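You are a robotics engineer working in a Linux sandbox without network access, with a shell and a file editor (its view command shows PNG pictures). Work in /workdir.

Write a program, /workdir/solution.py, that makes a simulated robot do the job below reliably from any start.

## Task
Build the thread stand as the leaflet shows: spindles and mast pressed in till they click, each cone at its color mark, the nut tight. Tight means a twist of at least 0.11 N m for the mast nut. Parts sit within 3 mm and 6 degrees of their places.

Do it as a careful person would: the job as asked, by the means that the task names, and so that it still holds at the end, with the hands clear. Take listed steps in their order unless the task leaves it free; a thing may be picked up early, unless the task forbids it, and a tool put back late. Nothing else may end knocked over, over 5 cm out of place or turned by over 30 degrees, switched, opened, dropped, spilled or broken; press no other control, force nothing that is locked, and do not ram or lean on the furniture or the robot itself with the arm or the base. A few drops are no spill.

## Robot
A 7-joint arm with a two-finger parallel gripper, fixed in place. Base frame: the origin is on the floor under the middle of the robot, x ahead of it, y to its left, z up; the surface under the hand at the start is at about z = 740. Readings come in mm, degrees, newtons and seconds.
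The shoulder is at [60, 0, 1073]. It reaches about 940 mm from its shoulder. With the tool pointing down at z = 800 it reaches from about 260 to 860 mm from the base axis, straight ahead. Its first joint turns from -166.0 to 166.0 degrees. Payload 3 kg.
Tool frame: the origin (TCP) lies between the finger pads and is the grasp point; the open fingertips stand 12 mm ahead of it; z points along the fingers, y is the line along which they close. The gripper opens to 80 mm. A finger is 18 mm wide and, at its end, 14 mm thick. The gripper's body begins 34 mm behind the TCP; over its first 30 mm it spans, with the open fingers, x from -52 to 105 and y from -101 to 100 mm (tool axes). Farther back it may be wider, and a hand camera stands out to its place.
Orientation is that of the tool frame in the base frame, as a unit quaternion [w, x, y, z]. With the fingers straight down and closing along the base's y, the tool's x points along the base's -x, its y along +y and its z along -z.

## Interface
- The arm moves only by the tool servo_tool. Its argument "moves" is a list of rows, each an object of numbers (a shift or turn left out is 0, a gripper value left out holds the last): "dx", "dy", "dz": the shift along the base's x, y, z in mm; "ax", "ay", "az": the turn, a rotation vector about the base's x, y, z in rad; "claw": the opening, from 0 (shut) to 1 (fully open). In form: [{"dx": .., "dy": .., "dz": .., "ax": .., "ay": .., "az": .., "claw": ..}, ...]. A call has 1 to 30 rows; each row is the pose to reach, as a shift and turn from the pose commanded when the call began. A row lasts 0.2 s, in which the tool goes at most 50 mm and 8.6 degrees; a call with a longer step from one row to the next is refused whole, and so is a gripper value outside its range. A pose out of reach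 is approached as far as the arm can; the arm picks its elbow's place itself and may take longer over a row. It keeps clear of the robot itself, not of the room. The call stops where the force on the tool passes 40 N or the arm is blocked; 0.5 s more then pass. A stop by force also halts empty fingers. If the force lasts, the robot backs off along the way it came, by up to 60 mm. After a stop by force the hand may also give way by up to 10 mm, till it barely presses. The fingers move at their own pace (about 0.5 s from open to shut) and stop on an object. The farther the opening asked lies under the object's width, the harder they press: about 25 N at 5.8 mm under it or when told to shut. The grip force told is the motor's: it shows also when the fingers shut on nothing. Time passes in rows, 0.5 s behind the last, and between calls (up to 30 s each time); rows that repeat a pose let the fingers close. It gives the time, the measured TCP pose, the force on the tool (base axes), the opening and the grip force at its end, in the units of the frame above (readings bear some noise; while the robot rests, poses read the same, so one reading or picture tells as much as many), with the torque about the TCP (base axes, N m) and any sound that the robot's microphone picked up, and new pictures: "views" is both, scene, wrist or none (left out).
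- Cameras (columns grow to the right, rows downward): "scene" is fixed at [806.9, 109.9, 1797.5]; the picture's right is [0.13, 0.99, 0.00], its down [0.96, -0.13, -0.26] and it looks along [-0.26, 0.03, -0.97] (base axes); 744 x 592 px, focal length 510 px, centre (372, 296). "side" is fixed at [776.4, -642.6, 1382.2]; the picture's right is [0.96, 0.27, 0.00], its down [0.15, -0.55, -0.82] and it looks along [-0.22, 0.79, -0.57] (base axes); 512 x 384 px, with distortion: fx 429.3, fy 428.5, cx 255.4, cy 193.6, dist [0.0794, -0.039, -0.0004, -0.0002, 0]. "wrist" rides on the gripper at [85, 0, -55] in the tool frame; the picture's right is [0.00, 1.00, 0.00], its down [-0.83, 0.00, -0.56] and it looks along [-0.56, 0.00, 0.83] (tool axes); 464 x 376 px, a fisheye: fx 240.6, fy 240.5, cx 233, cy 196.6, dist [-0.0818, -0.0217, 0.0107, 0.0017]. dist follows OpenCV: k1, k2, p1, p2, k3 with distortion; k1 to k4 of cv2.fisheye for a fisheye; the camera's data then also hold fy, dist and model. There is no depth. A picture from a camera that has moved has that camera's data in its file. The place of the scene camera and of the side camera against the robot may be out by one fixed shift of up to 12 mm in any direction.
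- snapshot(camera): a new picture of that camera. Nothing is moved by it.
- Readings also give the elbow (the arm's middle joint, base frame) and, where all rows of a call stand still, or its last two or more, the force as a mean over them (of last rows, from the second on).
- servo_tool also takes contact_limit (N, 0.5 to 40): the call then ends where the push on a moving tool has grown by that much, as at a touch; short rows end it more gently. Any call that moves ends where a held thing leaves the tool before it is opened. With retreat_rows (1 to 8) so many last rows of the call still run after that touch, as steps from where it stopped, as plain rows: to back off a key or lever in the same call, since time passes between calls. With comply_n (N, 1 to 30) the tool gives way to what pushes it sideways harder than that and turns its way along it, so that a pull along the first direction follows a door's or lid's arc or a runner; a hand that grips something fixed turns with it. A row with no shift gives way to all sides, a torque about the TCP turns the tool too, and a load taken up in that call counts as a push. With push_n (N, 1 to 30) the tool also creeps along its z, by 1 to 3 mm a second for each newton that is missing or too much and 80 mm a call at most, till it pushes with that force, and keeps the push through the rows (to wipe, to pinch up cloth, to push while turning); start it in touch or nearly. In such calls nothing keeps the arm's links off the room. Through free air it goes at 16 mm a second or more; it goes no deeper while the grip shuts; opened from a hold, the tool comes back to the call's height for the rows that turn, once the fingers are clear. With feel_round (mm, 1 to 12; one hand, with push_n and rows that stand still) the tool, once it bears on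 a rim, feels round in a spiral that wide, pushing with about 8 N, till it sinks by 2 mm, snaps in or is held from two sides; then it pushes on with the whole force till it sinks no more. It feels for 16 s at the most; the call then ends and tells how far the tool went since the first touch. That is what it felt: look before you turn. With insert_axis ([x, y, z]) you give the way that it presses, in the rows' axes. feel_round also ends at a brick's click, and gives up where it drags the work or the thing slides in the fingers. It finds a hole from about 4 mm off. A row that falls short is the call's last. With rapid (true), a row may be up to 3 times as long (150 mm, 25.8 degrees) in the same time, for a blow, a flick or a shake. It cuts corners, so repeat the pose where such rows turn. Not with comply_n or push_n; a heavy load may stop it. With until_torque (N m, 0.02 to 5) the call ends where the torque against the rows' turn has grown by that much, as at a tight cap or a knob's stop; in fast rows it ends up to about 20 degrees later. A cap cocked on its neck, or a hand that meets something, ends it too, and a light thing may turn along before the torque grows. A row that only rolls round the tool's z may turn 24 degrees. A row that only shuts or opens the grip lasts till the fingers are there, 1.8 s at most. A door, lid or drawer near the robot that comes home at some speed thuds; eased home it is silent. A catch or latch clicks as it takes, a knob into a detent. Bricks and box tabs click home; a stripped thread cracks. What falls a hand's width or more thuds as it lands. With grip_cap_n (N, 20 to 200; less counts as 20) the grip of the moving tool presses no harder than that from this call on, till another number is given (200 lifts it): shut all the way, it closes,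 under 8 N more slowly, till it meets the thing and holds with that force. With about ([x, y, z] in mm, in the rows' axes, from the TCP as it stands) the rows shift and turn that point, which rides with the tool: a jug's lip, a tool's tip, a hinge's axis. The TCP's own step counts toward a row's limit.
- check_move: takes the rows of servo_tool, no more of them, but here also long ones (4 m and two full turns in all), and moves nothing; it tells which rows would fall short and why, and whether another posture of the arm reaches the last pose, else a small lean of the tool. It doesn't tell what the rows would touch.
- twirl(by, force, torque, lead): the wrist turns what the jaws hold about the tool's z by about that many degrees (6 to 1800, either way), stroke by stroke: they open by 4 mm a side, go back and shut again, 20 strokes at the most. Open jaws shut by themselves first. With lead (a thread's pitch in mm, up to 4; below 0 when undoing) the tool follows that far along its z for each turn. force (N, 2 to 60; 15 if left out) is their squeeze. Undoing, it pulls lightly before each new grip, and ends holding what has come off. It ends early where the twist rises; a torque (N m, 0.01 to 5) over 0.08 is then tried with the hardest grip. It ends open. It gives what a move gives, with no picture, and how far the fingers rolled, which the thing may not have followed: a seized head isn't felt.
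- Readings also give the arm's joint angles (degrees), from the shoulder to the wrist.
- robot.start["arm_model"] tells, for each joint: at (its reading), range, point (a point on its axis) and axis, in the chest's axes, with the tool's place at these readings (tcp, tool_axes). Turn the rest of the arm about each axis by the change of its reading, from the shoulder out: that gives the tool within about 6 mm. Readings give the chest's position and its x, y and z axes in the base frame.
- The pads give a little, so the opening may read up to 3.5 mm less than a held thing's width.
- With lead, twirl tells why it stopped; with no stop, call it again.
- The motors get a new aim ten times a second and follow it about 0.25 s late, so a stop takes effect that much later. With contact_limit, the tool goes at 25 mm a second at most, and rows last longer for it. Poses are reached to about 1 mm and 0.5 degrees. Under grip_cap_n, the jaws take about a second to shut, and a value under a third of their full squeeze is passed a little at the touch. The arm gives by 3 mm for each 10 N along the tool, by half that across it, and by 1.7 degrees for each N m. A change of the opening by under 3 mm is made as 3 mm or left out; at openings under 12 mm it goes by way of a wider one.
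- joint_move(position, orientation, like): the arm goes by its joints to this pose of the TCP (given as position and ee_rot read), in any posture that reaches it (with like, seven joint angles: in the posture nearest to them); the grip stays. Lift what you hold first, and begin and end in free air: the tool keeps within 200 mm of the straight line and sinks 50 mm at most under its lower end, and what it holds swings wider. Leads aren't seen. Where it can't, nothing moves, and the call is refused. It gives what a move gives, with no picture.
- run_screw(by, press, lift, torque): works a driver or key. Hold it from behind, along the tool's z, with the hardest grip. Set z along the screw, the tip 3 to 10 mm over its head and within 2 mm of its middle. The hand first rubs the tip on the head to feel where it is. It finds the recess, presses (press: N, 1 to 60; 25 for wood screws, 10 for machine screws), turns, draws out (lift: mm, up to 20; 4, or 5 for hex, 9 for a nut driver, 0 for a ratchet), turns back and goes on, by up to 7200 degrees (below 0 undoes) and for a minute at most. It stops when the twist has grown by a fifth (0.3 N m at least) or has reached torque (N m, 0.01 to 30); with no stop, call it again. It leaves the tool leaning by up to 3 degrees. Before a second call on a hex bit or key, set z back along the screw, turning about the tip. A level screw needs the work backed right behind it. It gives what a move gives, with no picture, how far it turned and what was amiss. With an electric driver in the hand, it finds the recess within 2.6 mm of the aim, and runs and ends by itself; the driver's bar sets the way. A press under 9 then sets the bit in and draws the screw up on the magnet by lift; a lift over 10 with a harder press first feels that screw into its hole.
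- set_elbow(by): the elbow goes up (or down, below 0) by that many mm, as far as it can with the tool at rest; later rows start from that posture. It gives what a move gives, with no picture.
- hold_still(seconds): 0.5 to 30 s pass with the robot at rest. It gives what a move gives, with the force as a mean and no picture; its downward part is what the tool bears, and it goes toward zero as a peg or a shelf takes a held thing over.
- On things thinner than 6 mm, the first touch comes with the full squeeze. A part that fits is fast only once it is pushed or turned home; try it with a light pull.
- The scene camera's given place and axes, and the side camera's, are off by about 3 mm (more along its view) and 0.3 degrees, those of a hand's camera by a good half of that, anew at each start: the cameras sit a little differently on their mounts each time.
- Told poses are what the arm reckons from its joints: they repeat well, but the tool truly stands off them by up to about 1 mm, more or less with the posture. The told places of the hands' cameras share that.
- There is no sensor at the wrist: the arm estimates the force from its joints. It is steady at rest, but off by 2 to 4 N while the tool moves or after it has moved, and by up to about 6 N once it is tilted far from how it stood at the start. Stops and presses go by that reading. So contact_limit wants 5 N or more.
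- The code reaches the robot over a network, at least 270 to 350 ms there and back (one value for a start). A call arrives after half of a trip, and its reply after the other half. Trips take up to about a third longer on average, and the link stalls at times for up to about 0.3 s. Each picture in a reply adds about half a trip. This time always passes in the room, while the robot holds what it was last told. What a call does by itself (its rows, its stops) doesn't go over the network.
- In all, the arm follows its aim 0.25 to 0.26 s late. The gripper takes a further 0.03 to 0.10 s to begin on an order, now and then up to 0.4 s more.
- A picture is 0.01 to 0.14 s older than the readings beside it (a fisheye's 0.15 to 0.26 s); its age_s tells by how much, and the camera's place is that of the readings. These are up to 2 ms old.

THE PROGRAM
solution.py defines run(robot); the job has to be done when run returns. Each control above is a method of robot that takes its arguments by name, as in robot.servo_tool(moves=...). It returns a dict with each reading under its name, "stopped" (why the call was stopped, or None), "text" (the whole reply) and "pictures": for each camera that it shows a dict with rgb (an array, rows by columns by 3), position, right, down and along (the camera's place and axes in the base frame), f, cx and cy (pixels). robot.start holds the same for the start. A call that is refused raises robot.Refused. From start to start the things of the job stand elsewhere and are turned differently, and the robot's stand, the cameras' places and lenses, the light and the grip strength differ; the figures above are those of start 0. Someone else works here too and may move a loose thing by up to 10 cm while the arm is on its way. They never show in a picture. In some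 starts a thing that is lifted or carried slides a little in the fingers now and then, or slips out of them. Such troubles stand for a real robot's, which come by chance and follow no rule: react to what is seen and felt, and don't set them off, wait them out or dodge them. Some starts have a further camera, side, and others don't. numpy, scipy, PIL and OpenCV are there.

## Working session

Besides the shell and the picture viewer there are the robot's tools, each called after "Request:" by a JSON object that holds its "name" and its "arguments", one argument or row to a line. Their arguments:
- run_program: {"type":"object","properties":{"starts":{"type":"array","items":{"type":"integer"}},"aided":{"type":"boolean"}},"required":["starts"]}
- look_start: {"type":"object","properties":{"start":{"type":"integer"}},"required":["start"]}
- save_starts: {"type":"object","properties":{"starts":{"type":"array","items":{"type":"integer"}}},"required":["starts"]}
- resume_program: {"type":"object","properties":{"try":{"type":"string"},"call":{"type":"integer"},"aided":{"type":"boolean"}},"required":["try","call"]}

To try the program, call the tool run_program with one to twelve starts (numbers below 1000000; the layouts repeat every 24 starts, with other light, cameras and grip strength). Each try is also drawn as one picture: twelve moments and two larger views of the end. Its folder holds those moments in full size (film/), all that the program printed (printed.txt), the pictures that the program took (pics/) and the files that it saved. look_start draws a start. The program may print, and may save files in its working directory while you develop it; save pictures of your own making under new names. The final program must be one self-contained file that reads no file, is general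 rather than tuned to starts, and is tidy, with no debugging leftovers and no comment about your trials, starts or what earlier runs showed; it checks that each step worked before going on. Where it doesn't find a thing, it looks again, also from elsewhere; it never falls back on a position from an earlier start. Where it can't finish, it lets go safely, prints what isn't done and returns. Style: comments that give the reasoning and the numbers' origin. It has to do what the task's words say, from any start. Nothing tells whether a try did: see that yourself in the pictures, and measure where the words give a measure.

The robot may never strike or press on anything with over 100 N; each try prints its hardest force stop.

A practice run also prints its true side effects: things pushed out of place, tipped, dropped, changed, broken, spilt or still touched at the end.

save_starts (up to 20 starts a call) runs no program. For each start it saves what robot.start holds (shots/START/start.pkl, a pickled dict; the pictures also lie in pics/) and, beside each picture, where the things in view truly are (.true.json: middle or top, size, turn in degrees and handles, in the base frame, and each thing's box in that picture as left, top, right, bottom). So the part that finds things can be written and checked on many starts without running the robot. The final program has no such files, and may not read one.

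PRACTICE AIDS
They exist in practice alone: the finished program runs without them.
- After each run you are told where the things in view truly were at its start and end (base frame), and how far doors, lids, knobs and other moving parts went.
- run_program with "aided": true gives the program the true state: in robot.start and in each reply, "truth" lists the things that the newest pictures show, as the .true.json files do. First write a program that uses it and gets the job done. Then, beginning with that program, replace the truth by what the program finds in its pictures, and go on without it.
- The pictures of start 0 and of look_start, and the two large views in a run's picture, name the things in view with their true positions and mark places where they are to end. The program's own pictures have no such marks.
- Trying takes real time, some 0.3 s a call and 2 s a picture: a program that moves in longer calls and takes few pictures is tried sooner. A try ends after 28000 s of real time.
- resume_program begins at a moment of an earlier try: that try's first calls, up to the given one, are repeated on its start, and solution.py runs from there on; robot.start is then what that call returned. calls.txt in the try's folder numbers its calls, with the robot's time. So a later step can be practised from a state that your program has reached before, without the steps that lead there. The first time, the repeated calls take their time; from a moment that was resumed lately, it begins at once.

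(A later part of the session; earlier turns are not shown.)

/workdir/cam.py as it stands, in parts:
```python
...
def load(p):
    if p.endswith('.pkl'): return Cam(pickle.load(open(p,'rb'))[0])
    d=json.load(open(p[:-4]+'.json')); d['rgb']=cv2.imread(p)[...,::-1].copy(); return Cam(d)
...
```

```bash
cd /workdir && cat src/g_eyes.py; cat runs/042_start198/calls.txt | cut -c1-250; ls runs/042_start198 runs/042_start198/pics
```

```text
# ---------------------------------------------------------------------------- finding things

class Lost(Failed):
    """A part is not where it was thought to be."""

    def __init__(self, why, part):
        super().__init__(why)
        self.part = part


def around(part, reach):
    """The area of the table within reach of a part."""
    low, high = (np.repeat(Eyes.WHOLE_TABLE[i::2], 2) for i in (0, 1))
    return np.clip(np.repeat(part.middle[:2], 2) + reach * np.array([-1, 1, -1, 1]), low, high)


class Eyes:
    """Finds the kit and its parts, and keeps the picture of the table up to date."""

    # Points that the hand camera looks at to cover the board and the table round it.
    SURVEY = ((330, -40), (330, -220), (110, -260), (-110, -260), (-330, -230), (-330, -10))
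    GROUND = (-540, 540, -365, 130)
    # A part that fell may also be behind the base, or have rolled far.
    GAP = ((-110, -20), (110, -20))
    RIM = ((-480, -200), (-400, 170), (400, 170), (480, -200))
    WHOLE_TABLE = (-555, 555, -365, 330)
    # Ways to look at a seat from the front: distance, heading and slant.
    FRONT = ((170, 90, 45), (170, 45, 35))

    def __init__(self, space):
        self.space, self.arm = space, space.arm
        self.earlier = []       # pictures from before anything was moved
        self.mirages = []       # what looked like a part, but wasn't one to the fingers
        self.doubted = []       # parts that seemed to be where the hand can't get at them

    def find_kit(self, scene):
        """Sets the kit's frame: roughly from the scene camera, then from the base's holes."""
        arm = self.arm
        for aside in (50, -100, None):
            kit, quality = kit_in_scene(View(scene))
            if quality > 0.4:
                arm.set_frame(kit)
                if self.calibrate_on_base():
                    return
            if aside is not None:
                # The arm may have hidden the board: swing it away, high up, and look again.
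                side = bearing(arm.aim.origin - arm.shoulder) + aside
                arm.go(arm.aim.at_height(1120), Arm.FAST)
                goal = Pose(arm.shoulder + 420 * compass(side), hand_down(side)).at_height(1120)
                arm.move(arc(arm.aim, goal, arm.shoulder, Arm.FAST))
                scene = arm.look("scene").picture
        raise Failed("the stand's base is not to be seen")

    def calibrate_on_base(self):
        """Looks at the base's five holes from several sides. False if they aren't there."""
        arm, sightings = self.arm, []
        middle = BASE_HOLES.mean(axis=0)
        for distance, heading, slant in ((270, 90, 15), (190, 160, 20), (170, 90, 35),
                                         (170, 90, 5), (190, 20, 20), (200, -60, 15)):
            view = self.space.view_of(middle, distance, heading, slant)
            found = dark_holes(view, (-190, 190, -190, -30), BASE, 8.5)
            pairs = match_holes(found, BASE_HOLES, 5.0)
            if len(pairs) >= (4 if sightings else 5):
                sightings.append((view.picture, [i for i, _ in pairs],
                                  view.project(np.array([point for _, point in pairs]))))
                kit, arm.mount, error = calibrate(sightings, arm.kit)
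                arm.set_frame(kit)
            elif not sightings and distance < 200:
                return False
        return len(sightings) >= 3 and error < 1.0

    def read_marks(self):
        """The colours of the marks on the base's front, in the order of the spindle holes."""
        top = np.array([[x, y, BASE] for x in range(-130, 131, 20) for y in (-145, -105)], float)
        patch = np.array([[x, 0, z] for x in (-6, -3, 0, 3, 6) for z in (-12.5, -11, -9.5)])
        for heading, slant in ((90, 45), (70, 55), (110, 35)):
            view = self.space.view_of(np.array([0, BASE_AREA[2], 760.0]), 200, heading, slant)
            # The base's top is white, which gives the camera's colour cast.
            view.white = self.arm.white = np.median(view.colours(view.project(top)), axis=0)
            share = {(colour, i): view.has_colour(colour, patch + [x, BASE_AREA[2], BASE]).mean()
                     for colour in CONES for i, x in enumerate(SPINDLE_HOLES[:, 0])}
            order = max(permutations(CONES),
                        key=lambda way: sum(share[colour, i] for i, colour in enumerate(way)))
            if sum(share[colour, i] > 0.4 for i, colour in enumerate(order)) >= 3:
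                return order
        raise Failed("the colour marks can't be read")

    def find_rods(self):
        """Looks along the rack for the spindles and masts. Gives the views."""
        views = [self.space.view_of(np.array([x, -10, 820.0]), 170, heading, 30)
                 for x, heading in ((-345, 90), (-225, 70))]
        for mouth in RACK_HOLES:
            rod, score = max((rod_in_hole(views, kind, mouth, self.space.fixed)
                              for kind in (SPINDLE, LOWER_MAST, UPPER_MAST)), key=lambda t: t[1])
            if score > ROD_SEEN:
                self.space.loose.append(rod)
        return views

    def take_stock(self):
        """Finds the loose parts. The pictures are kept, to tell later what is new in a place."""
        views = self.find_rods()
        behind_base = self.space.view_of(np.array([0, 0, 769.0]), 170, 90, 15)
        self.space.loose += self.new_parts([behind_base], (-200, 200, -100, 40), BAR)
        views += self.survey(self.SURVEY, 90)
        for kind, count in {**dict.fromkeys(CONES.values(), 1), PAD: 4, NUT: 1, HOLDER: 4}.items():
            self.space.loose += self.new_parts(views, self.GROUND, kind, count)
        self.earlier += [behind_base, *views]

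    def survey(self, places, heading):
        views = []
        for x, y in places:
            with suppress(NoView):      # a far corner may be out of reach
                views.append(self.space.view_of(np.array([x, y, 760.0]), 260, heading, 12))
        return views

    def new_parts(self, views, area, kind, count=1, mistaken=()):
        """Up to so many parts of a kind that the views show and that aren't known yet."""
        known = self.space.floors[2:] + self.space.covers()
        if kind is BAR:
            return find_bar(views, area, known)
        known += [*self.mirages, *mistaken]
        if not kind.rod:
            return find_round_parts(views, kind, area, known, count)
        # A rod that slips over a hole drops back into it.
        sockets = [part.point(part.kind.height) for part in self.space.built
                   if part.kind is LOWER_MAST]
        tried = [rod_in_hole(views, kind, mouth, known)
                 for mouth in (*RACK_HOLES, *BASE_HOLES, *sockets)
                 if clearance(mouth[None] + 10 * UP, known, 3) > 2]
        rod, score = max(tried, key=lambda pair: pair[1])
        if score > ROD_SEEN:
            return [rod]
        return find_fallen_rod(views, kind, area, known, self.earlier)

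    def review(self, views, area):
        """Finds the loose parts again that a falling one has knocked aside."""
        space = self.space
        for part in [p for p in space.loose if inside(area, p.middle) and not p.kind.rod]:
            near, covers = nearest_views(views, part.middle), space.covers(part)
            if near and slide(near, part, 4, covers)[1] < ROD_SEEN:
                found = ([] if part.kind is BAR else
                         find_round_parts(views, part.kind, around(part, 90), covers, 1))
                # Unless it is plainly seen somewhere else, it may only be hidden.
                for seen in found:
                    if likeness(nearest_views(views, seen.middle), seen, covers)[0] > SURE:
                        self.renew(part, seen)

    def sweeps(self, lost):
        """Yields pictures and their area: round a lost part's last place, then the whole table."""
        if lost is not None:
            space, views, place = self.space, [], np.r_[lost.middle[:2], 765]
            ways = [(place, 220, *way) for way in ((90, 5), (45, 28), (135, 28))]
            if lost.kind is UPPER_MAST:     # in the lower mast it would stand as high as the hand
                mast = next(part for part in space.stand if part.kind is UPPER_MAST)
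                space = space.including(mast)
                ways += [(mast.middle, *way) for way in self.FRONT]
            for way in ways:
                with suppress(NoView):
                    views.append(space.view_of(*way))
            yield views, around(lost, 190)
        yield self.survey(self.SURVEY + self.GAP, 90), self.WHOLE_TABLE
        yield self.survey(self.SURVEY + self.GAP + self.RIM, 30), self.WHOLE_TABLE

    def search(self, kind, lost=None):
        """Looks for one more part of a kind to add to the loose ones. False if there is none."""
        for views, area in self.sweeps(lost):
            self.follow_board(views)
            mistaken = []
            while views and len(mistaken) < 4:
                found = self.new_parts(views, area, kind, 1, mistaken)
                if not found:
                    break
                if self.is_real(found[0]):
                    self.review(views, area)
                    return True
                mistaken += found
        return False

    def follow_board(self, views):
        """Moves the kit's frame along with the board if that has been dragged."""
        space = self.space
        motion = dragged(views, Board(Board.PLACE), space.covers())
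        if motion is not None:
            self.arm.set_frame(self.arm.kit @ motion)
            off_board = [part for part in space.loose if not inside(BOARD_AREA, part.middle)]
            hands = [block for view in views for block in view.hand]
            for thing in [space.leaflet, *off_board, *views, *hands]:
                thing.pose = motion.inverse() @ thing.pose
            space.move_stand(Base(Base.PLACE).pose @ space.base.pose.inverse())

    def follow_base(self, view, part):
        """Moves the seats along with the base, which feeling for a hole can drag.

        The part is the one in work, which hides some of it.
        """
        motion = dragged([view], self.space.base, [*self.space.covers(), part])
        if motion is not None:
            self.space.move_stand(motion)

    def is_real(self, part):
        """Takes a close look at what seems to be a part, and keeps it if it is one."""
        self.space.loose.append(part)
        try:
            part, views = self.look_at(part, 90)
            if is_double(part, views, self.space.covers(part)):
                self.forget(part)
        except (Lost, NoView):
            self.space.loose = [other for other in self.space.loose if other is not part]
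            return False
        if part.kind.rod and part.tilt > 35:
            self.renew(part, right_way_round(views, part, self.space.covers(part)))
        return True

    def forget(self, part, why="it isn't where it was last seen"):
        self.space.loose.remove(part)
        raise Lost(why, part)

    def doubt(self, part):
        """Notes a part that the hand can't get at. If nothing moves it, it is taken for none."""
        if sum(length(part.middle - other.middle) < 12 for other in self.doubted) >= 2:
            self.mirages.append(part)
        self.doubted.append(part)

    def renew(self, part, seen):
        self.space.loose[self.space.loose.index(part)] = seen
        return seen

    def look_at(self, part, heading):
        """Looks down on a part from close by. Gives the part as it is now, and the views."""
        kind, lying = part.kind, part.tilt > 35
        if kind.rod and lying:      # from both sides, which gives its height and shows its ends
            ways = [(120, bearing(part.axis) + side, 22) for side in (90, -90)]
        else:       # what is tall shows only its top from straight above
            slant = 5 if lying or kind.height < 60 else 20 if kind.rod else 30
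            ways = [(170 if kind is BAR else 130, heading, slant)]
        target = part.middle if lying else part.point(kind.grip)
        views = [self.space.view_of(target, *way) for way in ways]
        seen, score = follow_up(views, part, self.space.covers(part))
        if kind.rod and lying:      # its outline is faint, but it has to stand out from the floor
            share = colour_share(views, seen)
            there = share > 0.55 and score + 0.5 * share > 0.72
        else:
            there = score > (ROD_SEEN if kind.rod else SEEN)
        if not there:
            self.forget(part)
        return self.renew(part, seen), views

    def look_again(self, part, views):
        """Checks from where the hand is that the part is still there, and fits it to all views."""
        view, covers = self.arm.look(), self.space.covers(part)
        # The first picture has told its direction better than its distance.
        sight = unit(part.middle - views[0].pose.origin)
        seen = slide([*views, view], part, 9, covers, (sight,))[0]
        if slide([view], seen, 5, covers)[1] < ROD_SEEN * (0.7 if part.kind.rod else 1):
            self.forget(part)
        return self.renew(part, settle([*views, view], seen, covers)[0])

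    def check_load(self):
        """Measures how the held part sits in the fingers. Gives the view, and the part in it."""
        view = self.arm.look()
        seen = hold_in(view, self.space.load.moved(view.tool), self.space.covers())
        self.space.load = seen.moved(view.tool.inverse())
        return view, seen

    def at_seat(self, seat, from_here=True):
        """The part as it is seen on its rod, whether down or stuck, or None.

        If a look from where the hand is doesn't show it down, two from the front follow.
        """
        covers, seen, space = self.space.covers(seat.part), None, self.space.including(seat.part)
        for way in (None,) * from_here + self.FRONT:
            view = self.arm.look() if way is None else space.view_of(seat.part.middle, *way)
            self.follow_base(view, seat.part)
            if seat.kind is BAR and way is not None:        # it may have turned about the stud
                turned, score = settle([view], bar_about(view, seat.part.point(BAR.height)), covers)
                if score > SEEN:
                    return turned
            down, score = slide([view], seat.part, 4, covers, ways=(UP,))
            stuck, stuck_score = slide([view], seat.part.shifted(seat.entry / 2 * UP),
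                                       seat.entry / 2 + 2, covers, ways=(UP,))
            if stuck_score > max(SEEN, score + 0.1):
                seen = stuck
            elif score > ROD_SEEN and colour_share([view], down) > 0.3:
                return down
        return seen
1 0.5 s check_move
2 1.0 s check_move
3 1.4 s check_move
4 1.8 s check_move
5 2.2 s check_move
6 2.6 s check_move
7 3.1 s check_move
8 3.4 s check_move
9 3.9 s check_move
10 4.3 s check_move
11 9.2 s servo_tool
runs/042_start198:
calls.txt
film
film.png
pics
printed.txt
solution.py

runs/042_start198/pics:
000_scene.json
000_scene.png
000_side.json
000_side.png
000_wrist.json
000_wrist.png
```

```bash
cd /workdir && cat src/f_space.py; for s in 189 197; do grep -n -i "force" runs/042_start$s/calls.txt | cut -c1-260 | head; done
```

```text
# ---------------------------------------------------------------------------- room to move

CAMERA = np.array([85.0, 0.0, -55.0])       # the hand camera's place in the tool's frame


@lru_cache(maxsize=None)
def hand_skin(opening):
    """Points on the fingers and on the rest of the hand, closer together than a rod is thick."""
    fingers, body, camera = hand_blocks(opening)
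    rest = np.vstack([block.skin(7.5) for block in body + camera])
    return np.vstack([block.skin(5) for block in fingers]), rest[rest[:, 2] > -119]


def alike(pose, other):
    return (length(pose.origin - other.origin) < 100
            and length(turn_between(pose.axes, other.axes)) < 20)


class NoView(Failed):
    """The hand camera can't be brought to see a place."""


class Relief:
    """For each place on the table, the height of the tallest thing within a margin of it."""

    STEP, CORNER, SIZE = 4.0, np.array([-800, -700]), np.array([400, 300])

    def __init__(self, things, margin):
        heights = floor_under(self.CORNER + self.STEP * np.moveaxis(np.indices(self.SIZE), 0, 2))
        points = np.vstack([thing.skin(self.STEP) for thing in things])
        np.maximum.at(heights, self.cells(points), points[:, 2])
        self.heights = cv2.dilate(heights.astype(np.float32), disc(margin / self.STEP))

    def cells(self, points):
        index = np.rint((points[:, :2] - self.CORNER) / self.STEP).astype(int)
        return tuple(np.clip(index, 0, self.SIZE - 1).T)

    def rise_for(self, points):
        """How far the points have to rise to be over everything."""
        return float((self.heights[self.cells(points)] - points[:, 2]).max())


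class Space:
    """What stands where, and the moves that keep the hand and its load clear of it."""

    REACHED_HEIGHT = 980.0      # up to here the hand can rise from every pose that is chosen

    def __init__(self, arm):
        self.arm = arm
        self.floors, self.leaflet, on_board = fixtures()
        self.fixed = [self.leaflet, *on_board]
        self.base = Base(Base.PLACE)
        self.stand = []         # the parts as they are to sit on the base
        self.loose, self.built = [], []     # parts that lie about, and those in their seats
        self.load = None        # what the hand holds, in the tool's frame
        self.snags = []         # poses of the hand in which the step in work has gone wrong

    def covers(self, but=None):
        """What may hide a part or be in its way."""
        return self.fixed + [part for part in self.loose + self.built if part is not but]

    def including(self, part):
        """The same space, but with a seat taken in which the part may or may not be."""
        space = copy(self)
        space.built = [*self.built, part]
        return space

    def move_stand(self, motion):
        for thing in [self.base, self.floors[2], *self.stand]:
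            thing.pose = motion @ thing.pose

    def room(self, pose, opening, taken=None, floors=True):
        """The hand's clearance from what stands about; below 0 where it can't go.

        Only the fingers may come close to the floors (table, board, base) and to the thing
        that is to be taken.
        """
        fingers, rest = (pose.out(points) for points in hand_skin(round(opening)))
        wrist = pose.origin - np.outer(np.arange(125, 260, 25), pose.axes[:, 2])
        # The hand comes from above, so nothing of it can get under the mounted bar.
        others = self.covers(taken) + [Block((-130, 130, -12, 12, -230, 0), part.pose)
                                       for part in self.built if part.kind is BAR]
        near = self.floors + [taken] * (taken is not None)
        if floors and (clearance(fingers, near, 1) < 0.6 or clearance(rest, near, 3) < 2.5):
            return -1.0
        room = clearance(fingers, others, 30) - 1.5
        if room > 0:
            room = clearance(rest, others, room + 3) - 3
        return min(room, clearance(wrist, others + self.floors, 90) - 52)

    def ranked(self, options, opening, taken=None, rise=0):
        """Yields the options (cost, pose, ...) that the arm can take, best first.

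        The pose has to be in reach from above, too. Less than 20 mm of room adds to the cost,
        and so does each snag in a like pose, so that a step isn't tried the same way forever.
        """
        options = [(cost + 10 * sum(alike(pose, snag) for snag in self.snags), pose, *more)
                   for cost, pose, *more in options]
        options, waiting = sorted(options, key=lambda option: option[0]), []
        for first in range(0, len(options), 40):
            some = options[first:first + 40]
            poses = [option[1].at_height(max(z, option[1].origin[2] + up))
                     for option in some
                     for z, up in ((0, 0), (870, rise), (self.REACHED_HEIGHT, rise))]
            reached, forearms = self.arm.reaches(poses)
            for i, option in enumerate(some):
                while waiting and waiting[0][0] <= option[0]:
                    yield heapq.heappop(waiting)[2]
                if not reached[3 * i:3 * i + 3].all():
                    continue
                room = min(self.room(option[1], opening, taken),
                           clearance(forearms[3 * i], self.floors + self.covers(), 100) - 70)
                if room > 0:
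                    crowding = 6 * max(0.0, 1 - room / 20) ** 2
                    heapq.heappush(waiting, (option[0] + crowding, first + i, option))
        while waiting:
            yield heapq.heappop(waiting)[2]

    def best(self, options, opening, taken=None, rise=0):
        """The best option that the robot confirms it can get to from here, or None."""
        for may_unwind in (True, False):
            option = None
            for option in islice(self.ranked(options, opening, taken, rise), 10):
                if self.can_get_to(option[1], opening, rise):
                    return option
            if not (option and may_unwind and self.unwind()):
                break
        return None

    def can_get_to(self, pose, opening, rise):
        path = self.route(pose.shifted(rise * UP), opening)
        return bool(path) and self.arm.could_follow(path + [pose])

    def resting_pose(self, away=400, twist=0):
        """A pose high over the table in the arm's present direction, the fingers down."""
        shoulder = self.arm.shoulder
        side = bearing(self.arm.aim.origin - shoulder)
        return Pose(shoulder + away * compass(side), hand_down(side + twist)).at_height(1120)

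    def unwind(self):
        """If the arm is wound up, rises and frees it by a move of the joints. True if it did."""
        arm = self.arm
        if not arm.wound_up:
            return False
        rises = (line(arm.aim, arm.aim.at_height(z), Arm.CAREFUL)
                 for z in np.arange(1100, arm.aim.origin[2], -50))
        arm.follow(next(filter(arm.could_follow, rises), []))

        def room_to(goal):
            return min(self.room(pose, arm.opening) for pose in arm.joint_path(goal)[1:])

        goals = [self.resting_pose(*way) for way in product((400, 500, 330), (0, 60, 120, -60))]
        goals = [goal for goal in goals if room_to(goal) > 0]
        for goal in sorted(goals, key=room_to, reverse=True):
            with suppress(arm.robot.Refused):
                arm.go_by_joints(goal)
                return True
        return False

    def turning_cost(self, pose):
        """A small cost for turning the hand far, or near to the end of its last joint."""
        twist, now = (posture(p, self.arm.shoulder)[0] for p in (pose, self.arm.aim))
        return abs(twist - now) / 200 + (abs(twist - 45) / 130) ** 4

    def ascent(self, pose, z):
        """Corners of the way from a pose up to a height; the stretched arm is drawn in on top."""
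        top = pose.at_height(max(z, pose.origin[2]))
        if top.origin[2] <= max(self.REACHED_HEIGHT, pose.origin[2]):
            return [pose, top]
        inward = unit((self.arm.shoulder - top.origin) * [1, 1, 0])
        tops = [top.shifted(inward * step) for step in (0, 30, 60, 100, 150)]
        drawn_in = self.arm.reaches(tops)[0].argmax()
        bend = pose.at_height(max(self.REACHED_HEIGHT, pose.origin[2]))
        return [pose, bend, tops[drawn_in]] if drawn_in else [pose, top]

    def route(self, goal, opening):
        """Rows that lead to the goal, or None."""
        return (self.load and self.low_route(goal, opening)) or self.high_route(goal, opening)

    def low_route(self, goal, opening):
        """Rows that carry the load low over open ground, where a slip does the least harm."""
        start, shoulder = self.arm.aim, self.arm.shoulder
        relief, load = Relief(self.covers(), 14), self.load.skin(8)
        wrist = Block((-45, 45, -45, 45, -260, -120)).skin(15)
        points = np.vstack([*hand_skin(round(opening)), wrist, load])
        a, b = start.origin, goal.origin
        first, last = posture(start, shoulder), posture(goal, shoulder)
        ways = [np.array([a, b])] + [
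            np.array([a, [a[0] + share * (b[0] - a[0]), lane, 0], [b[0], lane, 0], b])
            for lane, share in product((-127, -170, -205, -240), (0, 0.35, 0.7))]
        routes = []
        for corners in ways:
            marks = np.r_[0, np.linalg.norm(np.diff(corners[:, :2], axis=0), axis=1).cumsum()]
            shares = np.linspace(0, 1, int(max(marks[-1] / 9, length(last - first) / 4)) + 2)
            x, y = (np.interp(shares * marks[-1], marks, corners[:, k]) for k in (0, 1))
            poses = [pose_in(first + share * (last - first), np.array([*place, 0]), shoulder)
                     for share, *place in zip(shares, x, y)]
            # 18 mm leave room for the load to slide in the fingers.
            z = np.array([relief.rise_for(pose.out(points)) + 18 for pose in poses])
            z[0], z[-1] = max(z[0], a[2]), max(z[-1], b[2])
            # It skips short dips, and climbs by two in one at most so that it cuts no corners.
            z = grey_closing(z, 11, mode="nearest")
            z = (z - 2 * max(marks[-1], 40) * abs(shares[:, None] - shares)).max(axis=1)
            poses = [start, *map(Pose.at_height, poses, z), goal]
            routes.append((fall_risk(poses, load), poses))
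        for _, poses in sorted(routes, key=lambda route: route[0])[:5]:
            rows = [*line(start, poses[1], 28), *chain(poses[1:-1], 28), *line(poses[-2], goal, 20)]
            if self.arm.reaches(rows)[0].all():
                return rows
        return None

    def high_route(self, goal, opening):
        """Rows that go up, swing across at the least safe height and come down at the goal."""
        start, shoulder = self.arm.aim, self.arm.shoulder
        load = self.load.skin(8) if self.load is not None else None
        speed = Arm.FAST if load is None else 0.8 * Arm.FAST
        z = min(max(start.origin[2], goal.origin[2]), self.REACHED_HEIGHT)
        if length((goal.origin - start.origin)[:2]) > 130:
            # Loose things may have been moved since they were seen; the tallest is a cone.
            points = np.vstack([*hand_skin(round(opening)), *[load] * (load is not None)])
            hanging = max(-(points @ pose.axes[2]).min() for pose in (start, goal))
            z = max(z, BOARD + CONES["red"].height + 20 + hanging)
        for z in np.arange(z, 1200, 20):
            up, down = self.ascent(start, z), self.ascent(goal, z)[::-1]
            across = up[1:] + arc(up[-1], down[0], shoulder, 22) + down[:-1]
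            if all(self.room(pose, opening, floors=False) > 12
                   and (load is None or clearance(pose.out(load), self.covers(), 16) > 15)
                   for pose in across):
                legs = [*[line(a, b, speed) for a, b in zip(up, up[1:])],
                        arc(up[-1], down[0], shoulder, speed),
                        *[line(a, b, 0.7 * speed) for a, b in zip(down, down[1:])]]
                return [pose for leg in legs for pose in leg]
        return None

    def travel(self, goal, opening=None):
        path = self.route(goal, self.arm.opening if opening is None else opening)
        if path is None:
            raise Failed("no clear way for the hand")
        self.arm.move(path, opening)

    def view_of(self, target, distance, heading, slant=10.0):
        """Takes a picture of the target from as near to this way as the arm can.

        The slant is that of the line of sight, from straight down toward the heading.
        """
        options = []
        for turned, tilt, more, farther in product(
                (0, 20, -20, 45, -45, 90, -90, 135, -135, 180), (0, 20, -20, 40), (0, 15, 30),
                (0, 50, 110)):
            # The camera sees from just behind the tool's z to 55 degrees ahead of it.
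            if -4 <= slant + more - tilt <= 46:
                axes, angle = hand_down(heading + turned, tilt), np.radians(slant + more)
                eye = target + (distance + farther) * (
                    np.cos(angle) * UP - np.sin(angle) * compass(heading + turned))
                options.append((abs(turned) / 30 + abs(tilt) / 12 + more / 15 + farther / 40,
                                Pose(eye - axes @ CAMERA, axes)))
        option = self.best(options, self.arm.opening)
        if option is None:
            raise NoView("there is no place to look from")
        self.travel(option[1])
        return self.arm.look()


def fall_risk(poses, load):
    """A measure of how badly a load could fall on its way through the poses.

    The height of the fall counts, most over the stand. So do the table's edge and the narrow
    gap between the base and the leaflet, where the hand could hardly get at it.
    """
    lowest = np.array([points[points[:, 2].argmin()] for points in (p.out(load) for p in poses)])
    fall = (lowest[:, 2] - floor_under(lowest)) * np.where(inside(BASE_AREA, lowest, 15), 3, 1)
    harm = (40 + fall + 120 * inside((-220, 220, -100, 200), lowest)
            + 120 * ~inside(TABLE_AREA, lowest, -80))
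    return harm[1:] @ np.linalg.norm(np.diff([pose.origin for pose in poses], axis=0), axis=1)
```

View /workdir/runs/042_start198/film.png

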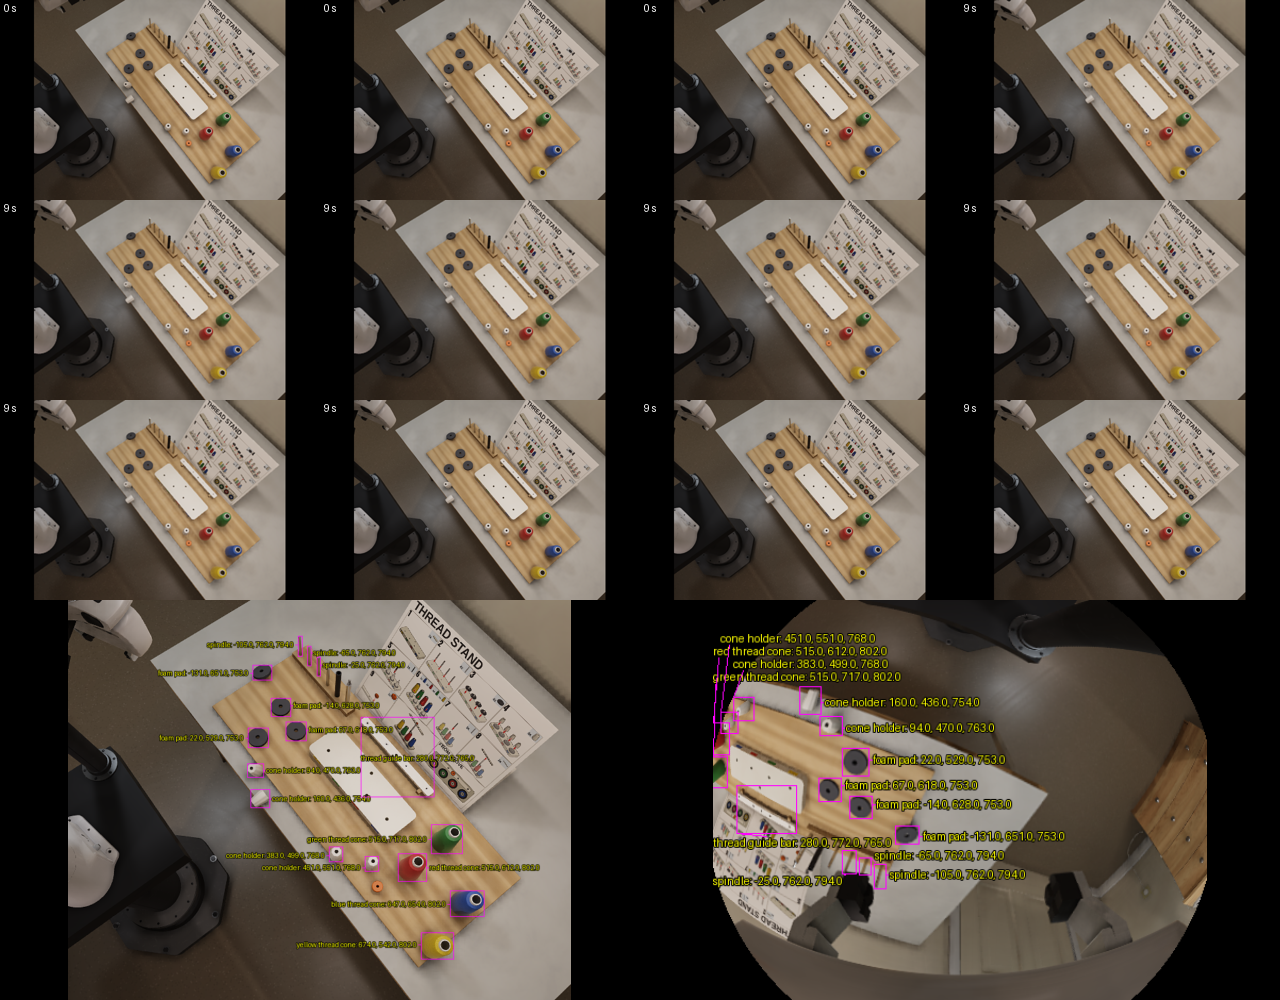

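Request:
{"name": "save_starts", "arguments": {
  "starts": [198]
}}

```text
shots/198: start.pkl, pics/000_scene.true.json, pics/000_wrist.true.json, pics/000_side.true.json
```

```bash
cd /workdir && cat src/e_arm.py; python3 - <<'E'
import pickle,glob,numpy as np
s=pickle.load(open('shots/198/start.pkl','rb'))
print({k:v for k,v in s.items() if k not in('pictures','arm_model','text')})
print(s['arm_model'])
E
```

```text
# ---------------------------------------------------------------------------- the arm

class Joints:
    """The arm's model: which poses it reaches with the elbow up, and where its links then are."""

    MARGINS = np.array([6, 6, 6, 2, 8, 6, 8])       # kept from the joints' limits

    def __init__(self, start):
        model = start["arm_model"]
        chest = Pose(start["chest position"], np.array(start["chest axes"], float).T)
        self.at = np.radians(model["at"])
        self.low, self.high = np.radians(np.array(model["range"], float).T
                                         + [self.MARGINS, -self.MARGINS])
        self.points = chest.out(np.array(model["point"], float))
        self.axes = unit(np.array(model["axis"], float) @ chest.axes.T)
        tool_axes = Rotation.from_matrix(np.array(model["tool_axes"], float).T).as_matrix()
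        self.tool = chest @ Pose(model["tcp"], tool_axes)
        self.shoulder = self.points[1]

    def forward(self, q):
        """For rows of joint angles: the joints' points and axes, the TCP and the tool's axes."""
        axes, shift = np.tile(np.eye(3), (len(q), 1, 1)), np.zeros((len(q), 3))
        joint_points, joint_axes = [], []
        for point, axis, angle in zip(self.points, self.axes, (q - self.at).T):
            joint_points.append(axes @ point + shift)
            joint_axes.append(axes @ axis)
            axes = axes @ Rotation.from_rotvec(angle[:, None] * axis).as_matrix()
            shift = joint_points[-1] - axes @ point
        return (np.stack(joint_points, 1), np.stack(joint_axes, 1),
                axes @ self.tool.origin + shift, axes @ self.tool.axes)

    def solve(self, poses):
        """For poses in the base frame: whether each is reached, and with which joint angles."""
        goal, goal_axes = np.array([p.origin for p in poses]), np.array([p.axes for p in poses])
        first = np.array([bearing(p.origin - 200 * p.axes[:, 2] - self.shoulder) for p in poses])
        heading = np.array([heading_and_lean(p.axes)[0] for p in poses])
        q = np.tile([0.0, 10, 0, 110, 0, 60, 0], (len(poses), 1))
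        q[:, 0], q[:, 6] = first, wrap(first - heading, -45)
        q = np.radians(q)
        free = np.array([1, 1, 0, 1, 1, 1, 1])      # the third joint at 0 keeps the elbow up
        for _ in range(30):
            points, axes, tcp, tool_axes = self.forward(q)
            miss = np.c_[(goal - tcp) / 300, Rotation.from_matrix(
                goal_axes @ tool_axes.transpose(0, 2, 1)).as_rotvec()]
            rates = np.concatenate([np.cross(axes, tcp[:, None] - points) / 300, axes], 2)
            rates = rates * free[:, None]
            step = rates @ np.linalg.solve(rates.transpose(0, 2, 1) @ rates + 0.002 * np.eye(6),
                                           miss[..., None])
            q = np.clip(q + np.clip(step[..., 0], -0.35, 0.35), self.low, self.high)
        # An elbow bent by less than 35 degrees is nearly stretched and holds the tool badly.
        return (abs(miss).max(axis=1) < 0.004) & (q[:, 3] > np.radians(35)), q


class Slipped(Failed):
    """The held thing has left the fingers."""


class Arm:
    """The robot's calls in the kit's frame, with the commanded pose kept track of."""

    FAST, CAREFUL, SLOW = 45.0, 20.0, 4.0       # mm a row

    def __init__(self, robot):
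        self.robot = robot
        self.joints = Joints(robot.start)
        self.kit, self.mount, self.white = IDENTITY, np.zeros(6), np.ones(3)
        self.note(robot.start)
        self.aim = self.pose

    def set_frame(self, kit):
        change = kit.inverse() @ self.kit
        self.kit, self.pose, self.aim = kit, change @ self.pose, change @ self.aim

    @property
    def shoulder(self):
        return self.kit.into(self.joints.shoulder)

    def note(self, reply):
        self.reply = reply
        told = Rotation.from_quat(np.roll(reply["ee_rot"], -1)).as_matrix()
        self.pose = self.kit.inverse() @ Pose(reply["position"], told)
        self.opening, self.squeeze = reply["opening"], reply["finger_force"]
        self.angles = np.array(reply["joint angles"], float)
        return reply

    def reaches(self, poses):
        """Whether each pose is reached, and points that then lie 50 mm deep in the forearm."""
        reached, angles = self.joints.solve([self.kit @ p for p in poses])
        points, axes = self.joints.forward(angles)[:2]
        core = np.linspace(points[:, 4], points[:, 3], 8, axis=1)
        # Toward the wrist it is cranked to one side, along the sixth joint.
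        return reached, self.kit.into(np.hstack([core, core[:, :4] + 80 * axes[:, 5:6]]))

    @property
    def wound_up(self):
        """Whether the shoulder or the wrist has come near or through its straight position.

        There joints 1 and 3, or 5 and 7, swing far round, and rows may not get them back.
        """
        return abs(self.angles[[2, 4]]).max() > 70 or self.angles[5] < 15

    def joint_path(self, goal):
        """The tool's poses as the joints go evenly to their plain posture at the goal."""
        plain = self.joints.solve([self.kit @ goal])[1][0]
        angles = np.linspace(np.radians(self.angles), plain, 20)
        return [self.kit.inverse() @ Pose(*pose) for pose in zip(*self.joints.forward(angles)[2:])]

    def go_by_joints(self, goal):
        told = self.kit @ goal
        self.note(self.robot.joint_move(
            position=told.origin.tolist(),
            orientation=np.roll(Rotation.from_matrix(told.axes).as_quat(), 1).tolist(),
            like=np.degrees(self.joints.solve([told])[1][0]).tolist()))
        self.aim = self.pose

    def look(self, camera="wrist"):
        picture = self.robot.snapshot(camera=camera)["pictures"][camera]
        if camera != "wrist":
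            return View(picture, self.kit)
        view = View(picture, self.kit, self.mount, self.white)
        fingers, body, _ = hand_blocks(self.opening, self.pose)
        view.hand, view.tool = fingers + body[:3], self.pose
        return view

    def rows(self, path):
        rows, last = [], np.zeros(3)
        for pose in path:
            # Past half a turn the vector has to grow on, or check_move goes the other way round.
            short = turn_between(self.aim.axes, pose.axes)
            last = min(short, short - 360 * unit(short), key=lambda way: length(way - last))
            row = np.array([pose.origin - self.aim.origin, np.radians(last)]) @ self.kit.axes.T
            rows.append(dict(zip(("dx", "dy", "dz", "ax", "ay", "az"), row.ravel().tolist())))
        return rows

    def could_follow(self, path):
        """Asks the robot, which knows its own body and present posture."""
        some = [path[i] for i in np.unique(np.linspace(0, len(path) - 1, 16).round().astype(int))]
        try:
            return "fall short" not in self.robot.check_move(moves=self.rows(some))["text"]
        except self.robot.Refused:
            return False

    def follow(self, path, opening=None, **options):
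        """Runs the poses as rows. Gives why it stopped, or None."""
        for first in range(0, len(path), 30):
            part = path[first:first + 30]
            rows = self.rows(part)
            if opening is not None:
                rows[0]["claw"] = float(np.clip(opening / 80, 0, 1))
            try:
                reply = self.note(self.robot.servo_tool(moves=rows, **options))
            except self.robot.Refused as refusal:
                raise Failed(f"a move was refused ({refusal})") from None
            stopped = reply["stopped"]
            if not stopped and "out of reach" in reply["text"]:
                stopped = "out of reach"
            self.aim = self.pose if stopped else part[-1]
            if stopped:
                return stopped
        return None

    def move(self, path, opening=None):
        """A move through free air, which has to arrive."""
        stopped = self.follow(path + path[-1:], opening)
        if stopped and "left the tool" in stopped:
            raise Slipped("it slipped out of the fingers")
        if stopped:
            raise Failed("the arm was stopped: " + stopped)
        if length(self.reply["force"]) > 14:        # in free air it reads up to 6 N on each axis
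            self.aim = self.pose
            raise Failed("the hand has met something")
        # Poses are reached to about 1 mm and 0.5 degrees. More than that is left over from
        # a push, which has moved the commanded pose.
        if self.misses(path[-1]) > 1.3:
            self.aim = self.pose
            self.follow(line(self.aim, path[-1], self.CAREFUL) + path[-1:])
            if self.misses(path[-1]) > 4:
                self.aim = self.pose
                raise Failed("the arm fell short of its pose")

    def misses(self, goal):
        return max(length(self.pose.origin - goal.origin),
                   1.5 * length(turn_between(self.pose.axes, goal.axes)))

    def above(self, goal):
        return self.pose.origin[2] - goal.origin[2]

    def go(self, goal, speed=CAREFUL, opening=None):
        self.move(line(self.aim, goal, speed), opening)

    def circle(self, pivot, angle, speed=CAREFUL):
        """Turns the hand about an upright axis, counterclockwise as seen from above."""
        start = self.aim
        self.move(paced(lambda share: start.turned(share * angle * UP, pivot), speed))

    def feel(self, goal, limit, speed=SLOW):
        """Goes straight toward the goal till the push grows by limit (N). True at a touch."""
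        start = self.aim
        way = unit(goal.origin - start.origin)
        # A stop comes 0.25 s late, so the last 6 mm, where a touch is likeliest, go slowly.
        near = between(goal, start, min(1.0, 6 / (length(goal.origin - start.origin) + 1e-9)))
        stopped = self.follow(line(start, near, speed) + line(near, goal, min(speed, 2.0)),
                              contact_limit=limit)
        if stopped and "left the tool" in stopped:
            raise Slipped("it slipped out of the fingers")
        if stopped:     # the command stays on the row's line
            self.aim = start.shifted(way * (way @ (self.pose.origin - start.origin)))
        return bool(stopped)

    def lower(self, goal, limit, enough, speed=SLOW):
        """Feels its way down till it is within enough of the goal. False if something bears it up.

        A mere brush stops the arm, too, so it goes on for as long as it gains.
        """
        gained = np.inf
        while self.above(goal) > enough and gained > 1.5:
            before = self.above(goal)
            self.feel(goal, limit, speed)
            gained = before - self.above(goal)
        return self.above(goal) <= enough

    def feel_round(self, push):
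        """Seeks the hole in a spiral, as far round as the robot can find it, and pushes down."""
        self.follow([self.aim] * 3, push_n=push, feel_round=4, insert_axis=[0, 0, -1])
        self.aim = self.pose

    def grip(self, opening):
        return self.follow([self.aim] * 2, opening)

    @property
    def clicked(self):
        """Whether a catch was heard to take during the last call."""
        return any(sound in row for row in self.reply["text"].splitlines()
                   if row.startswith("heard") for sound in ("snap", "click"))


def paced(pose_at, speed, pieces=12):
    """Rows along a path (a pose for each share from 0 to 1), with a gentle start and end."""
    shares = np.linspace(0, 1, pieces + 1)
    poses = [pose_at(s) for s in shares]
    turn_rate = min(8.0, 1.0 + speed / 5)       # degrees a row; 8.6 are allowed
    effort = np.cumsum([0] + [max(length(b.origin - a.origin) / speed, 1e-6,
                                  length(turn_between(a.axes, b.axes)) / turn_rate)
                              for a, b in zip(poses, poses[1:])])
    steps = np.ones(int(np.ceil(effort[-1])))
    if len(steps) > 1 and speed > Arm.CAREFUL / 2:
        steps = np.r_[0.5, steps[1:], 0.5]
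    efforts = steps.cumsum() / steps.sum() * effort[-1]
    return [pose_at(share) for share in np.interp(efforts, effort, shares)]


def between(start, goal, share):
    return Pose(start.origin + share * (goal.origin - start.origin),
                turn(share * turn_between(start.axes, goal.axes)) @ start.axes)


def line(start, goal, speed):
    return paced(lambda share: between(start, goal, share), speed, 1)


def chain(poses, speed):
    """Rows through poses that lie close together."""
    def pose_at(share):
        i = min(int(share * pieces), pieces - 1)
        return between(poses[i], poses[i + 1], share * pieces - i)

    pieces = len(poses) - 1
    return paced(pose_at, speed, pieces)


def posture(pose, shoulder):
    """How the hand is turned and leans, seen along the arm."""
    side = bearing(pose.origin - shoulder)
    heading, lean = heading_and_lean(pose.axes)
    # The last joint lets the hand face from 119 degrees right to 209 left of the arm.
    return np.r_[wrap(heading - side, 45), turn(-side * UP) @ lean]


def pose_in(posture, place, shoulder):
    side = turn(UP * bearing(place - shoulder))
    return Pose(place, side @ turn(posture[1:]) @ hand_down(posture[0]))


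def arc(start, goal, shoulder, speed):
    """Rows that swing round the shoulder, turning the hand the way that its last joint can."""
    def polar(pose, near):
        offset = pose.origin - shoulder
        return np.r_[wrap(bearing(offset), near), length(offset[:2]), offset[2],
                     posture(pose, shoulder)]

    def pose_at(share):
        now = a + share * (b - a)
        return pose_in(now[3:], shoulder + now[1] * compass(now[0]) + now[2] * UP, shoulder)

    a = polar(start, 0)
    b = polar(goal, a[0])
    return paced(pose_at, speed)
{'stopped': None, 'time': 0.0, 'position': [-165.5, 456.1, 1101.6], 'ee_rot': [0.0, -0.001, 1.0, 0.0], 'force': [0.0, 0.0, -0.1], 'torque': [0.0, 0.0, 0.0], 'opening': 79.9, 'finger_force': 0.0, 'joint angles': [16.4, -69.0, 68.2, 117.5, 61.1, 98.1, 72.6], 'elbow': [-233.9, -6.9, 1215.1], 'chest position': [-0.1, 0.0, 1072.9], 'chest axes': [[1.0, -0.0004, 0.0], [0.0004, 1.0, 0.0], [0.0, 0.0, 1.0]]}
{'at': [16.44, -68.98, 68.23, 117.53, 61.08, 98.14, 72.65], 'range': [[-164.0, 164.0], [-99.0, 99.0], [-164.0, 164.0], [6.0, 174.0], [-164.0, 164.0], [-33.0, 179.0], [-209.0, 119.0]], 'point': [[60.0, 0.0, 0.0], [60.0, 0.0, 0.0], [-222.9, -83.5, 113.4], [-234.1, -6.9, 141.9], [-191.9, 372.2, 235.6], [-191.9, 372.2, 235.6], [-165.7, 456.2, 128.6]], 'axis': [[0.0, 0.0, 1.0], [-0.2831, 0.9591, 0.0], [-0.8953, -0.2642, 0.3587], [-0.4245, 0.2615, -0.8668], [0.2939, 0.9453, 0.1412], [-0.9549, 0.2969, -0.0006], [0.0005, -0.0004, -1.0]], 'slides': [False, False, False, False, False, False, False], 'tcp': [-165.6, 456.1, 28.6], 'tool_axes': [[-1.0, -0.0014, -0.0005], [-0.0014, 1.0, -0.0004], [0.0005, -0.0004, -1.0]]}
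```

```bash
cd /workdir && python3 - <<'E'
import pickle,glob,numpy as np
for f in sorted(glob.glob('shots/*/start.pkl'),key=lambda f:int(f.split('/')[1])):
    s=pickle.load(open(f,'rb')); print(f.split('/')[1],s['position'],s['joint angles'])
E
cat dev_wrap.py | head -80
```

```text
0 [445.2, 216.0, 1092.7] [29.3, -19.2, 0.0, 136.0, 0.0, 63.3, 29.3]
1 [218.5, 441.4, 1072.7] [67.5, -13.3, 2.6, 133.2, 0.7, 60.1, 69.7]
2 [526.1, 83.8, 1006.2] [10.1, -7.8, 0.1, 137.9, 0.0, 49.9, 10.2]
3 [378.0, 412.4, 1030.0] [51.7, -1.9, 0.6, 127.2, 0.0, 54.9, 52.4]
4 [235.2, 438.2, 1086.6] [65.7, -13.7, 2.4, 131.4, 0.7, 62.1, 67.6]
5 [430.6, -79.9, 999.9] [-10.8, -24.1, -1.4, 154.8, -0.7, 49.3, -11.5]
6 [385.7, 294.4, 1002.9] [41.6, -13.4, 0.4, 144.4, 0.1, 49.0, 42.0]
7 [364.8, 354.5, 1063.6] [49.1, -13.1, 0.2, 134.4, 0.1, 58.7, 49.3]
8 [495.0, 211.3, 1047.3] [25.9, -9.3, 0.0, 132.9, 0.0, 56.5, 25.9]
9 [444.3, 72.8, 1046.3] [9.0, -25.9, 1.7, 148.9, 0.8, 57.1, 10.1]
10 [356.6, 431.6, 1079.2] [54.6, -4.4, 1.0, 122.5, 0.1, 61.9, 55.5]
11 [249.8, 379.8, 1038.6] [62.4, -19.0, 1.0, 144.1, 0.4, 54.9, 63.2]
12 [381.5, 409.9, 1008.4] [51.6, -0.3, 0.3, 128.7, 0.0, 51.6, 51.9]
13 [413.8, 253.2, 1003.3] [35.1, -14.1, 0.5, 145.1, 0.2, 49.1, 35.5]
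14 [510.8, 195.1, 1046.8] [23.3, -8.0, 0.1, 131.5, 0.0, 56.6, 23.3]
15 [447.3, -97.3, 1088.2] [-12.2, -26.9, -1.7, 143.2, -0.9, 63.7, -13.4]
16 [469.3, -123.3, 1012.7] [5.6, -17.6, -22.2, 145.6, -8.4, 51.1, -10.3]
17 [111.0, 398.9, 1019.5] [76.9, -21.7, 5.8, 149.5, 2.7, 52.2, 80.6]
18 [257.6, 446.6, 1073.3] [65.8, -10.1, 0.3, 129.8, 0.0, 60.3, 66.1]
19 [435.6, 315.6, 994.7] [39.7, -4.0, 0.3, 135.5, 0.0, 48.5, 39.9]
20 [-3.4, 419.3, 992.8] [51.6, -21.6, 47.1, 147.0, 20.7, 50.0, 83.1]
21 [-26.7, 483.4, 1090.7] [53.3, -14.8, 44.0, 127.3, 11.5, 64.0, 91.3]
22 [229.0, 324.0, 1022.9] [58.5, -29.2, 3.9, 155.2, 2.4, 54.0, 60.5]
23 [481.0, -158.1, 1094.8] [-3.8, -18.7, -15.6, 134.4, -5.5, 63.8, -16.1]
24 [372.2, 418.4, 1082.6] [53.2, -4.9, 0.0, 122.5, 0.0, 62.3, 53.3]
25 [399.9, 391.6, 1049.2] [47.7, -3.6, 1.3, 126.2, 0.1, 57.4, 48.9]
26 [66.7, 392.5, 1089.9] [70.7, -29.7, 16.6, 144.1, 9.1, 64.6, 81.4]
27 [334.0, 351.8, 1101.8] [51.7, -18.9, 0.4, 134.3, 0.1, 64.6, 52.0]
28 [466.8, 133.3, 1044.2] [17.7, -18.9, 0.4, 143.1, 0.1, 55.7, 17.9]
29 [557.4, 32.1, 1093.1] [3.2, -9.3, 0.5, 125.9, 0.1, 63.5, 3.5]
30 [253.2, 399.8, 1021.8] [62.1, -14.2, 2.0, 142.1, 0.9, 52.1, 63.7]
31 [398.6, 276.1, 1046.7] [37.4, -17.4, 1.8, 141.2, 0.5, 56.2, 38.7]
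32 [191.1, 329.1, 1000.9] [67.7, -29.2, 0.6, 158.9, 0.3, 50.4, 68.0]
33 [370.9, -175.5, 1023.6] [-22.0, -31.1, -7.5, 156.3, -4.7, 54.7, -25.7]
34 [194.7, 411.2, 1091.5] [66.6, -20.9, 4.9, 137.6, 2.0, 63.3, 70.4]
35 [78.0, 517.6, 1080.6] [72.3, -5.6, 15.3, 123.4, 1.7, 62.0, 86.8]
36 [418.3, 139.0, 1082.9] [36.1, -30.4, -13.7, 146.1, -7.6, 63.8, 27.8]
37 [166.9, 487.6, 1049.6] [77.0, -6.9, 0.6, 129.9, 0.1, 57.0, 77.6]
38 [194.4, 386.5, 1047.7] [69.0, -22.6, 1.7, 145.8, 0.8, 56.7, 70.2]
39 [441.5, -44.0, 1076.9] [-4.8, -29.3, -1.7, 146.9, -0.9, 62.4, -5.9]
198 [-165.5, 456.1, 1101.6] [16.4, -69.0, 68.2, 117.5, 61.1, 98.1, 72.6]


# ============================================================ development wrapper (not in the final file)
import pickle as _pk, time as _tm, traceback as _tb
np.set_printoptions(precision=1, suppress=True, linewidth=200)
_R = None
def _log(*a):
    _R.txt.write(f'[{_R.n} t{_R.t:.0f}] ' + ' '.join(str(x) for x in a) + '\n'); _R.txt.flush()
class _Rec:
    def __init__(s, robot):
        global _R; _R = s
        s._r = robot; s.start = robot.start; s.Refused = robot.Refused; s.n = 0; s.t0 = _tm.time(); s.t = 0
        s.f = open('log.pkl', 'wb'); s.txt = open('log.txt', 'w'); s.truth = robot.start.get('truth', [])
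        s.save('start', {}, robot.start)
    def save(s, name, kw, r):
        r = dict(r)
        if r.get('pictures'):
            r['pictures'] = {k: dict(v, rgb=cv2.imencode('.jpg', v['rgb'][..., ::-1], [cv2.IMWRITE_JPEG_QUALITY, 97])[1]) for k, v in r['pictures'].items()}
        _pk.dump((name, kw, r), s.f); s.f.flush()
    def __getattr__(s, name):
        def call(**kw):
            if hasattr(s, 'job'): _pk.dump(('state', _state(s.job), {}), s.f)
            try:
                r = getattr(s._r, name)(**kw)
            except s._r.Refused as e:
                s.save(name, kw, dict(refused=str(e))); _log('REFUSED', name, e); raise
            s.n += 1; s.t = r.get('time', s.t); s.truth = r.get('truth', s.truth)
            s.save(name, kw, r)
            extra = [l[:110] for l in r['text'].splitlines() if l.startswith(('heard', 'stopped', 'the tool went', 'fingers rolled')) or 'out of reach' in l]
            opts = {k: v for k, v in kw.items() if k not in ('moves', 'camera', 'insert_axis')}
            if name != 'check_move' and (extra or opts):
                _log('   ', name, opts, 'z', round(r['position'][2], 1), 'F', np.array(r['force']), 'op', r['opening'], [e.split(';')[0].replace('the force on the tool changed by as much as was asked', 'touch') for e in extra])
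            return r
        return call
def _d(p):
    return None if p is None else f'{p.kind.name} {p.middle} T{p.tilt:.1f}/{bearing(p.axis):.0f}' + (f' yaw {bearing(p.pose.axes[:,0]):.1f}' if p.kind is BAR else '')
def _plain(p): return (p.kind.name, p.pose.origin, p.pose.axes)
def _state(j):
    a, sp = j.arm, j.space
    return dict(n=_R.n, kit=(a.kit.origin, a.kit.axes), mount=a.mount, white=a.white, aim=(a.aim.origin, a.aim.axes), things=[_plain(t) for t in sp.loose], width=j.hands.width,
                load=sp.load and _plain(sp.load), nleft=len(j.left or ()), lost=j.lost and _plain(j.lost), squash=sp.load and sp.load.squash)
def _true(arm, p):
    key = {'foam pad': 'foam pad', 'cone holder': 'cone holder', 'spindle': 'spindle', 'guide bar': 'guide bar'}.get(p.kind.name, p.kind.name.replace(' cone', ' thread'))
    c = [(arm.kit.into(np.array(t['centre'], float)) - p.middle, t['tilt']) for t in _R.truth if key in t['name']]
    c = [x for x in c if length(x[0]) < 25]
    return 'true-est %s T%s' % min(c, key=lambda x: length(x[0])) if c else ''
def _tag(name, eyes, part):
    a = eyes.arm
    _pk.dump(('tag', dict(name=name, n=_R.n, kit=(a.kit.origin, a.kit.axes), mount=a.mount, white=a.white, tool=(a.pose.origin, a.pose.axes), opening=a.opening,
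                          part=part and _plain(part), things=[_plain(t) for t in eyes.space.loose + eyes.space.built]), {}), _R.f)
def _wrap(cls, name, after):
    old = getattr(cls, name)
    def new(self, *a, **k):
        pre = self.space.load if hasattr(self, 'space') else None
        try: r = old(self, *a, **k)
        except Failed as e:
            _log(name, 'FAILED', type(e).__name__, e, *[_d(x) for x in a if isinstance(x, Part)]); raise
        after(self, r, pre, *a); return r
    setattr(cls, name, new)
_look = Arm.look
def _look2(self, camera='wrist'):
    v = _look(self, camera); _R.view = v
    if hasattr(_R, 'job') and camera == 'wrist':
        sp = _R.job.space; _tag('look', _R.job.eyes, sp.load and sp.load.moved(self.pose))
    return v
Arm.look = _look2
def _sc(self, p): return round(float(likeness([_R.view], p, self.space.covers(p))[0]), 2)
_wrap(Eyes, 'find_kit', lambda s, r, pre, *a: _log('kit', s.arm.kit.origin, round(bearing(s.arm.kit.axes[:, 0]), 1), s.arm.mount.round(2).tolist(), 'shoulder', s.arm.shoulder))
_wrap(Eyes, 'read_marks', lambda s, r, pre: _log('marks', r))
_wrap(Eyes, 'find_rods', lambda s, r, pre: _log('rods', [_d(p) for p in s.space.loose]))
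_wrap(Eyes, 'new_parts', lambda s, r, pre, v, a, k, c=1, m=(): _log('noted', k.name, [_d(p).replace(k.name, '') + ' ' + _true(s.arm, p) * (c == 1) for p in r]))
_wrap(Eyes, 'look_at', lambda s, r, pre, p, h: _log('look_at', _d(r[0]), 'L', _sc(s, r[0]), 'was', p.middle - r[0].middle, _true(s.arm, r[0])))
_wrap(Eyes, 'look_again', lambda s, r, pre, p, v: _log('look_again', _d(r), 'L', _sc(s, r), 'was', p.middle - r.middle, _true(s.arm, r)))
def _cl(s, r, pre):
    n = s.space.load; h = n.moved(s.arm.pose)
    _log('check_load', n.kind.name, 'L', _sc(s, pre.moved(s.arm.pose)), '->', _sc(s, h), 'shift', n.point(n.kind.grip) - pre.point(n.kind.grip), 'foot', n.point(0) - pre.point(0), 'turn', turn_between(pre.pose.axes, n.pose.axes), _true(s.arm, h))
_wrap(Eyes, 'check_load', _cl)
_dragged = dragged
def dragged(views, slab, covers):
    m = _dragged(views, slab, covers)
```

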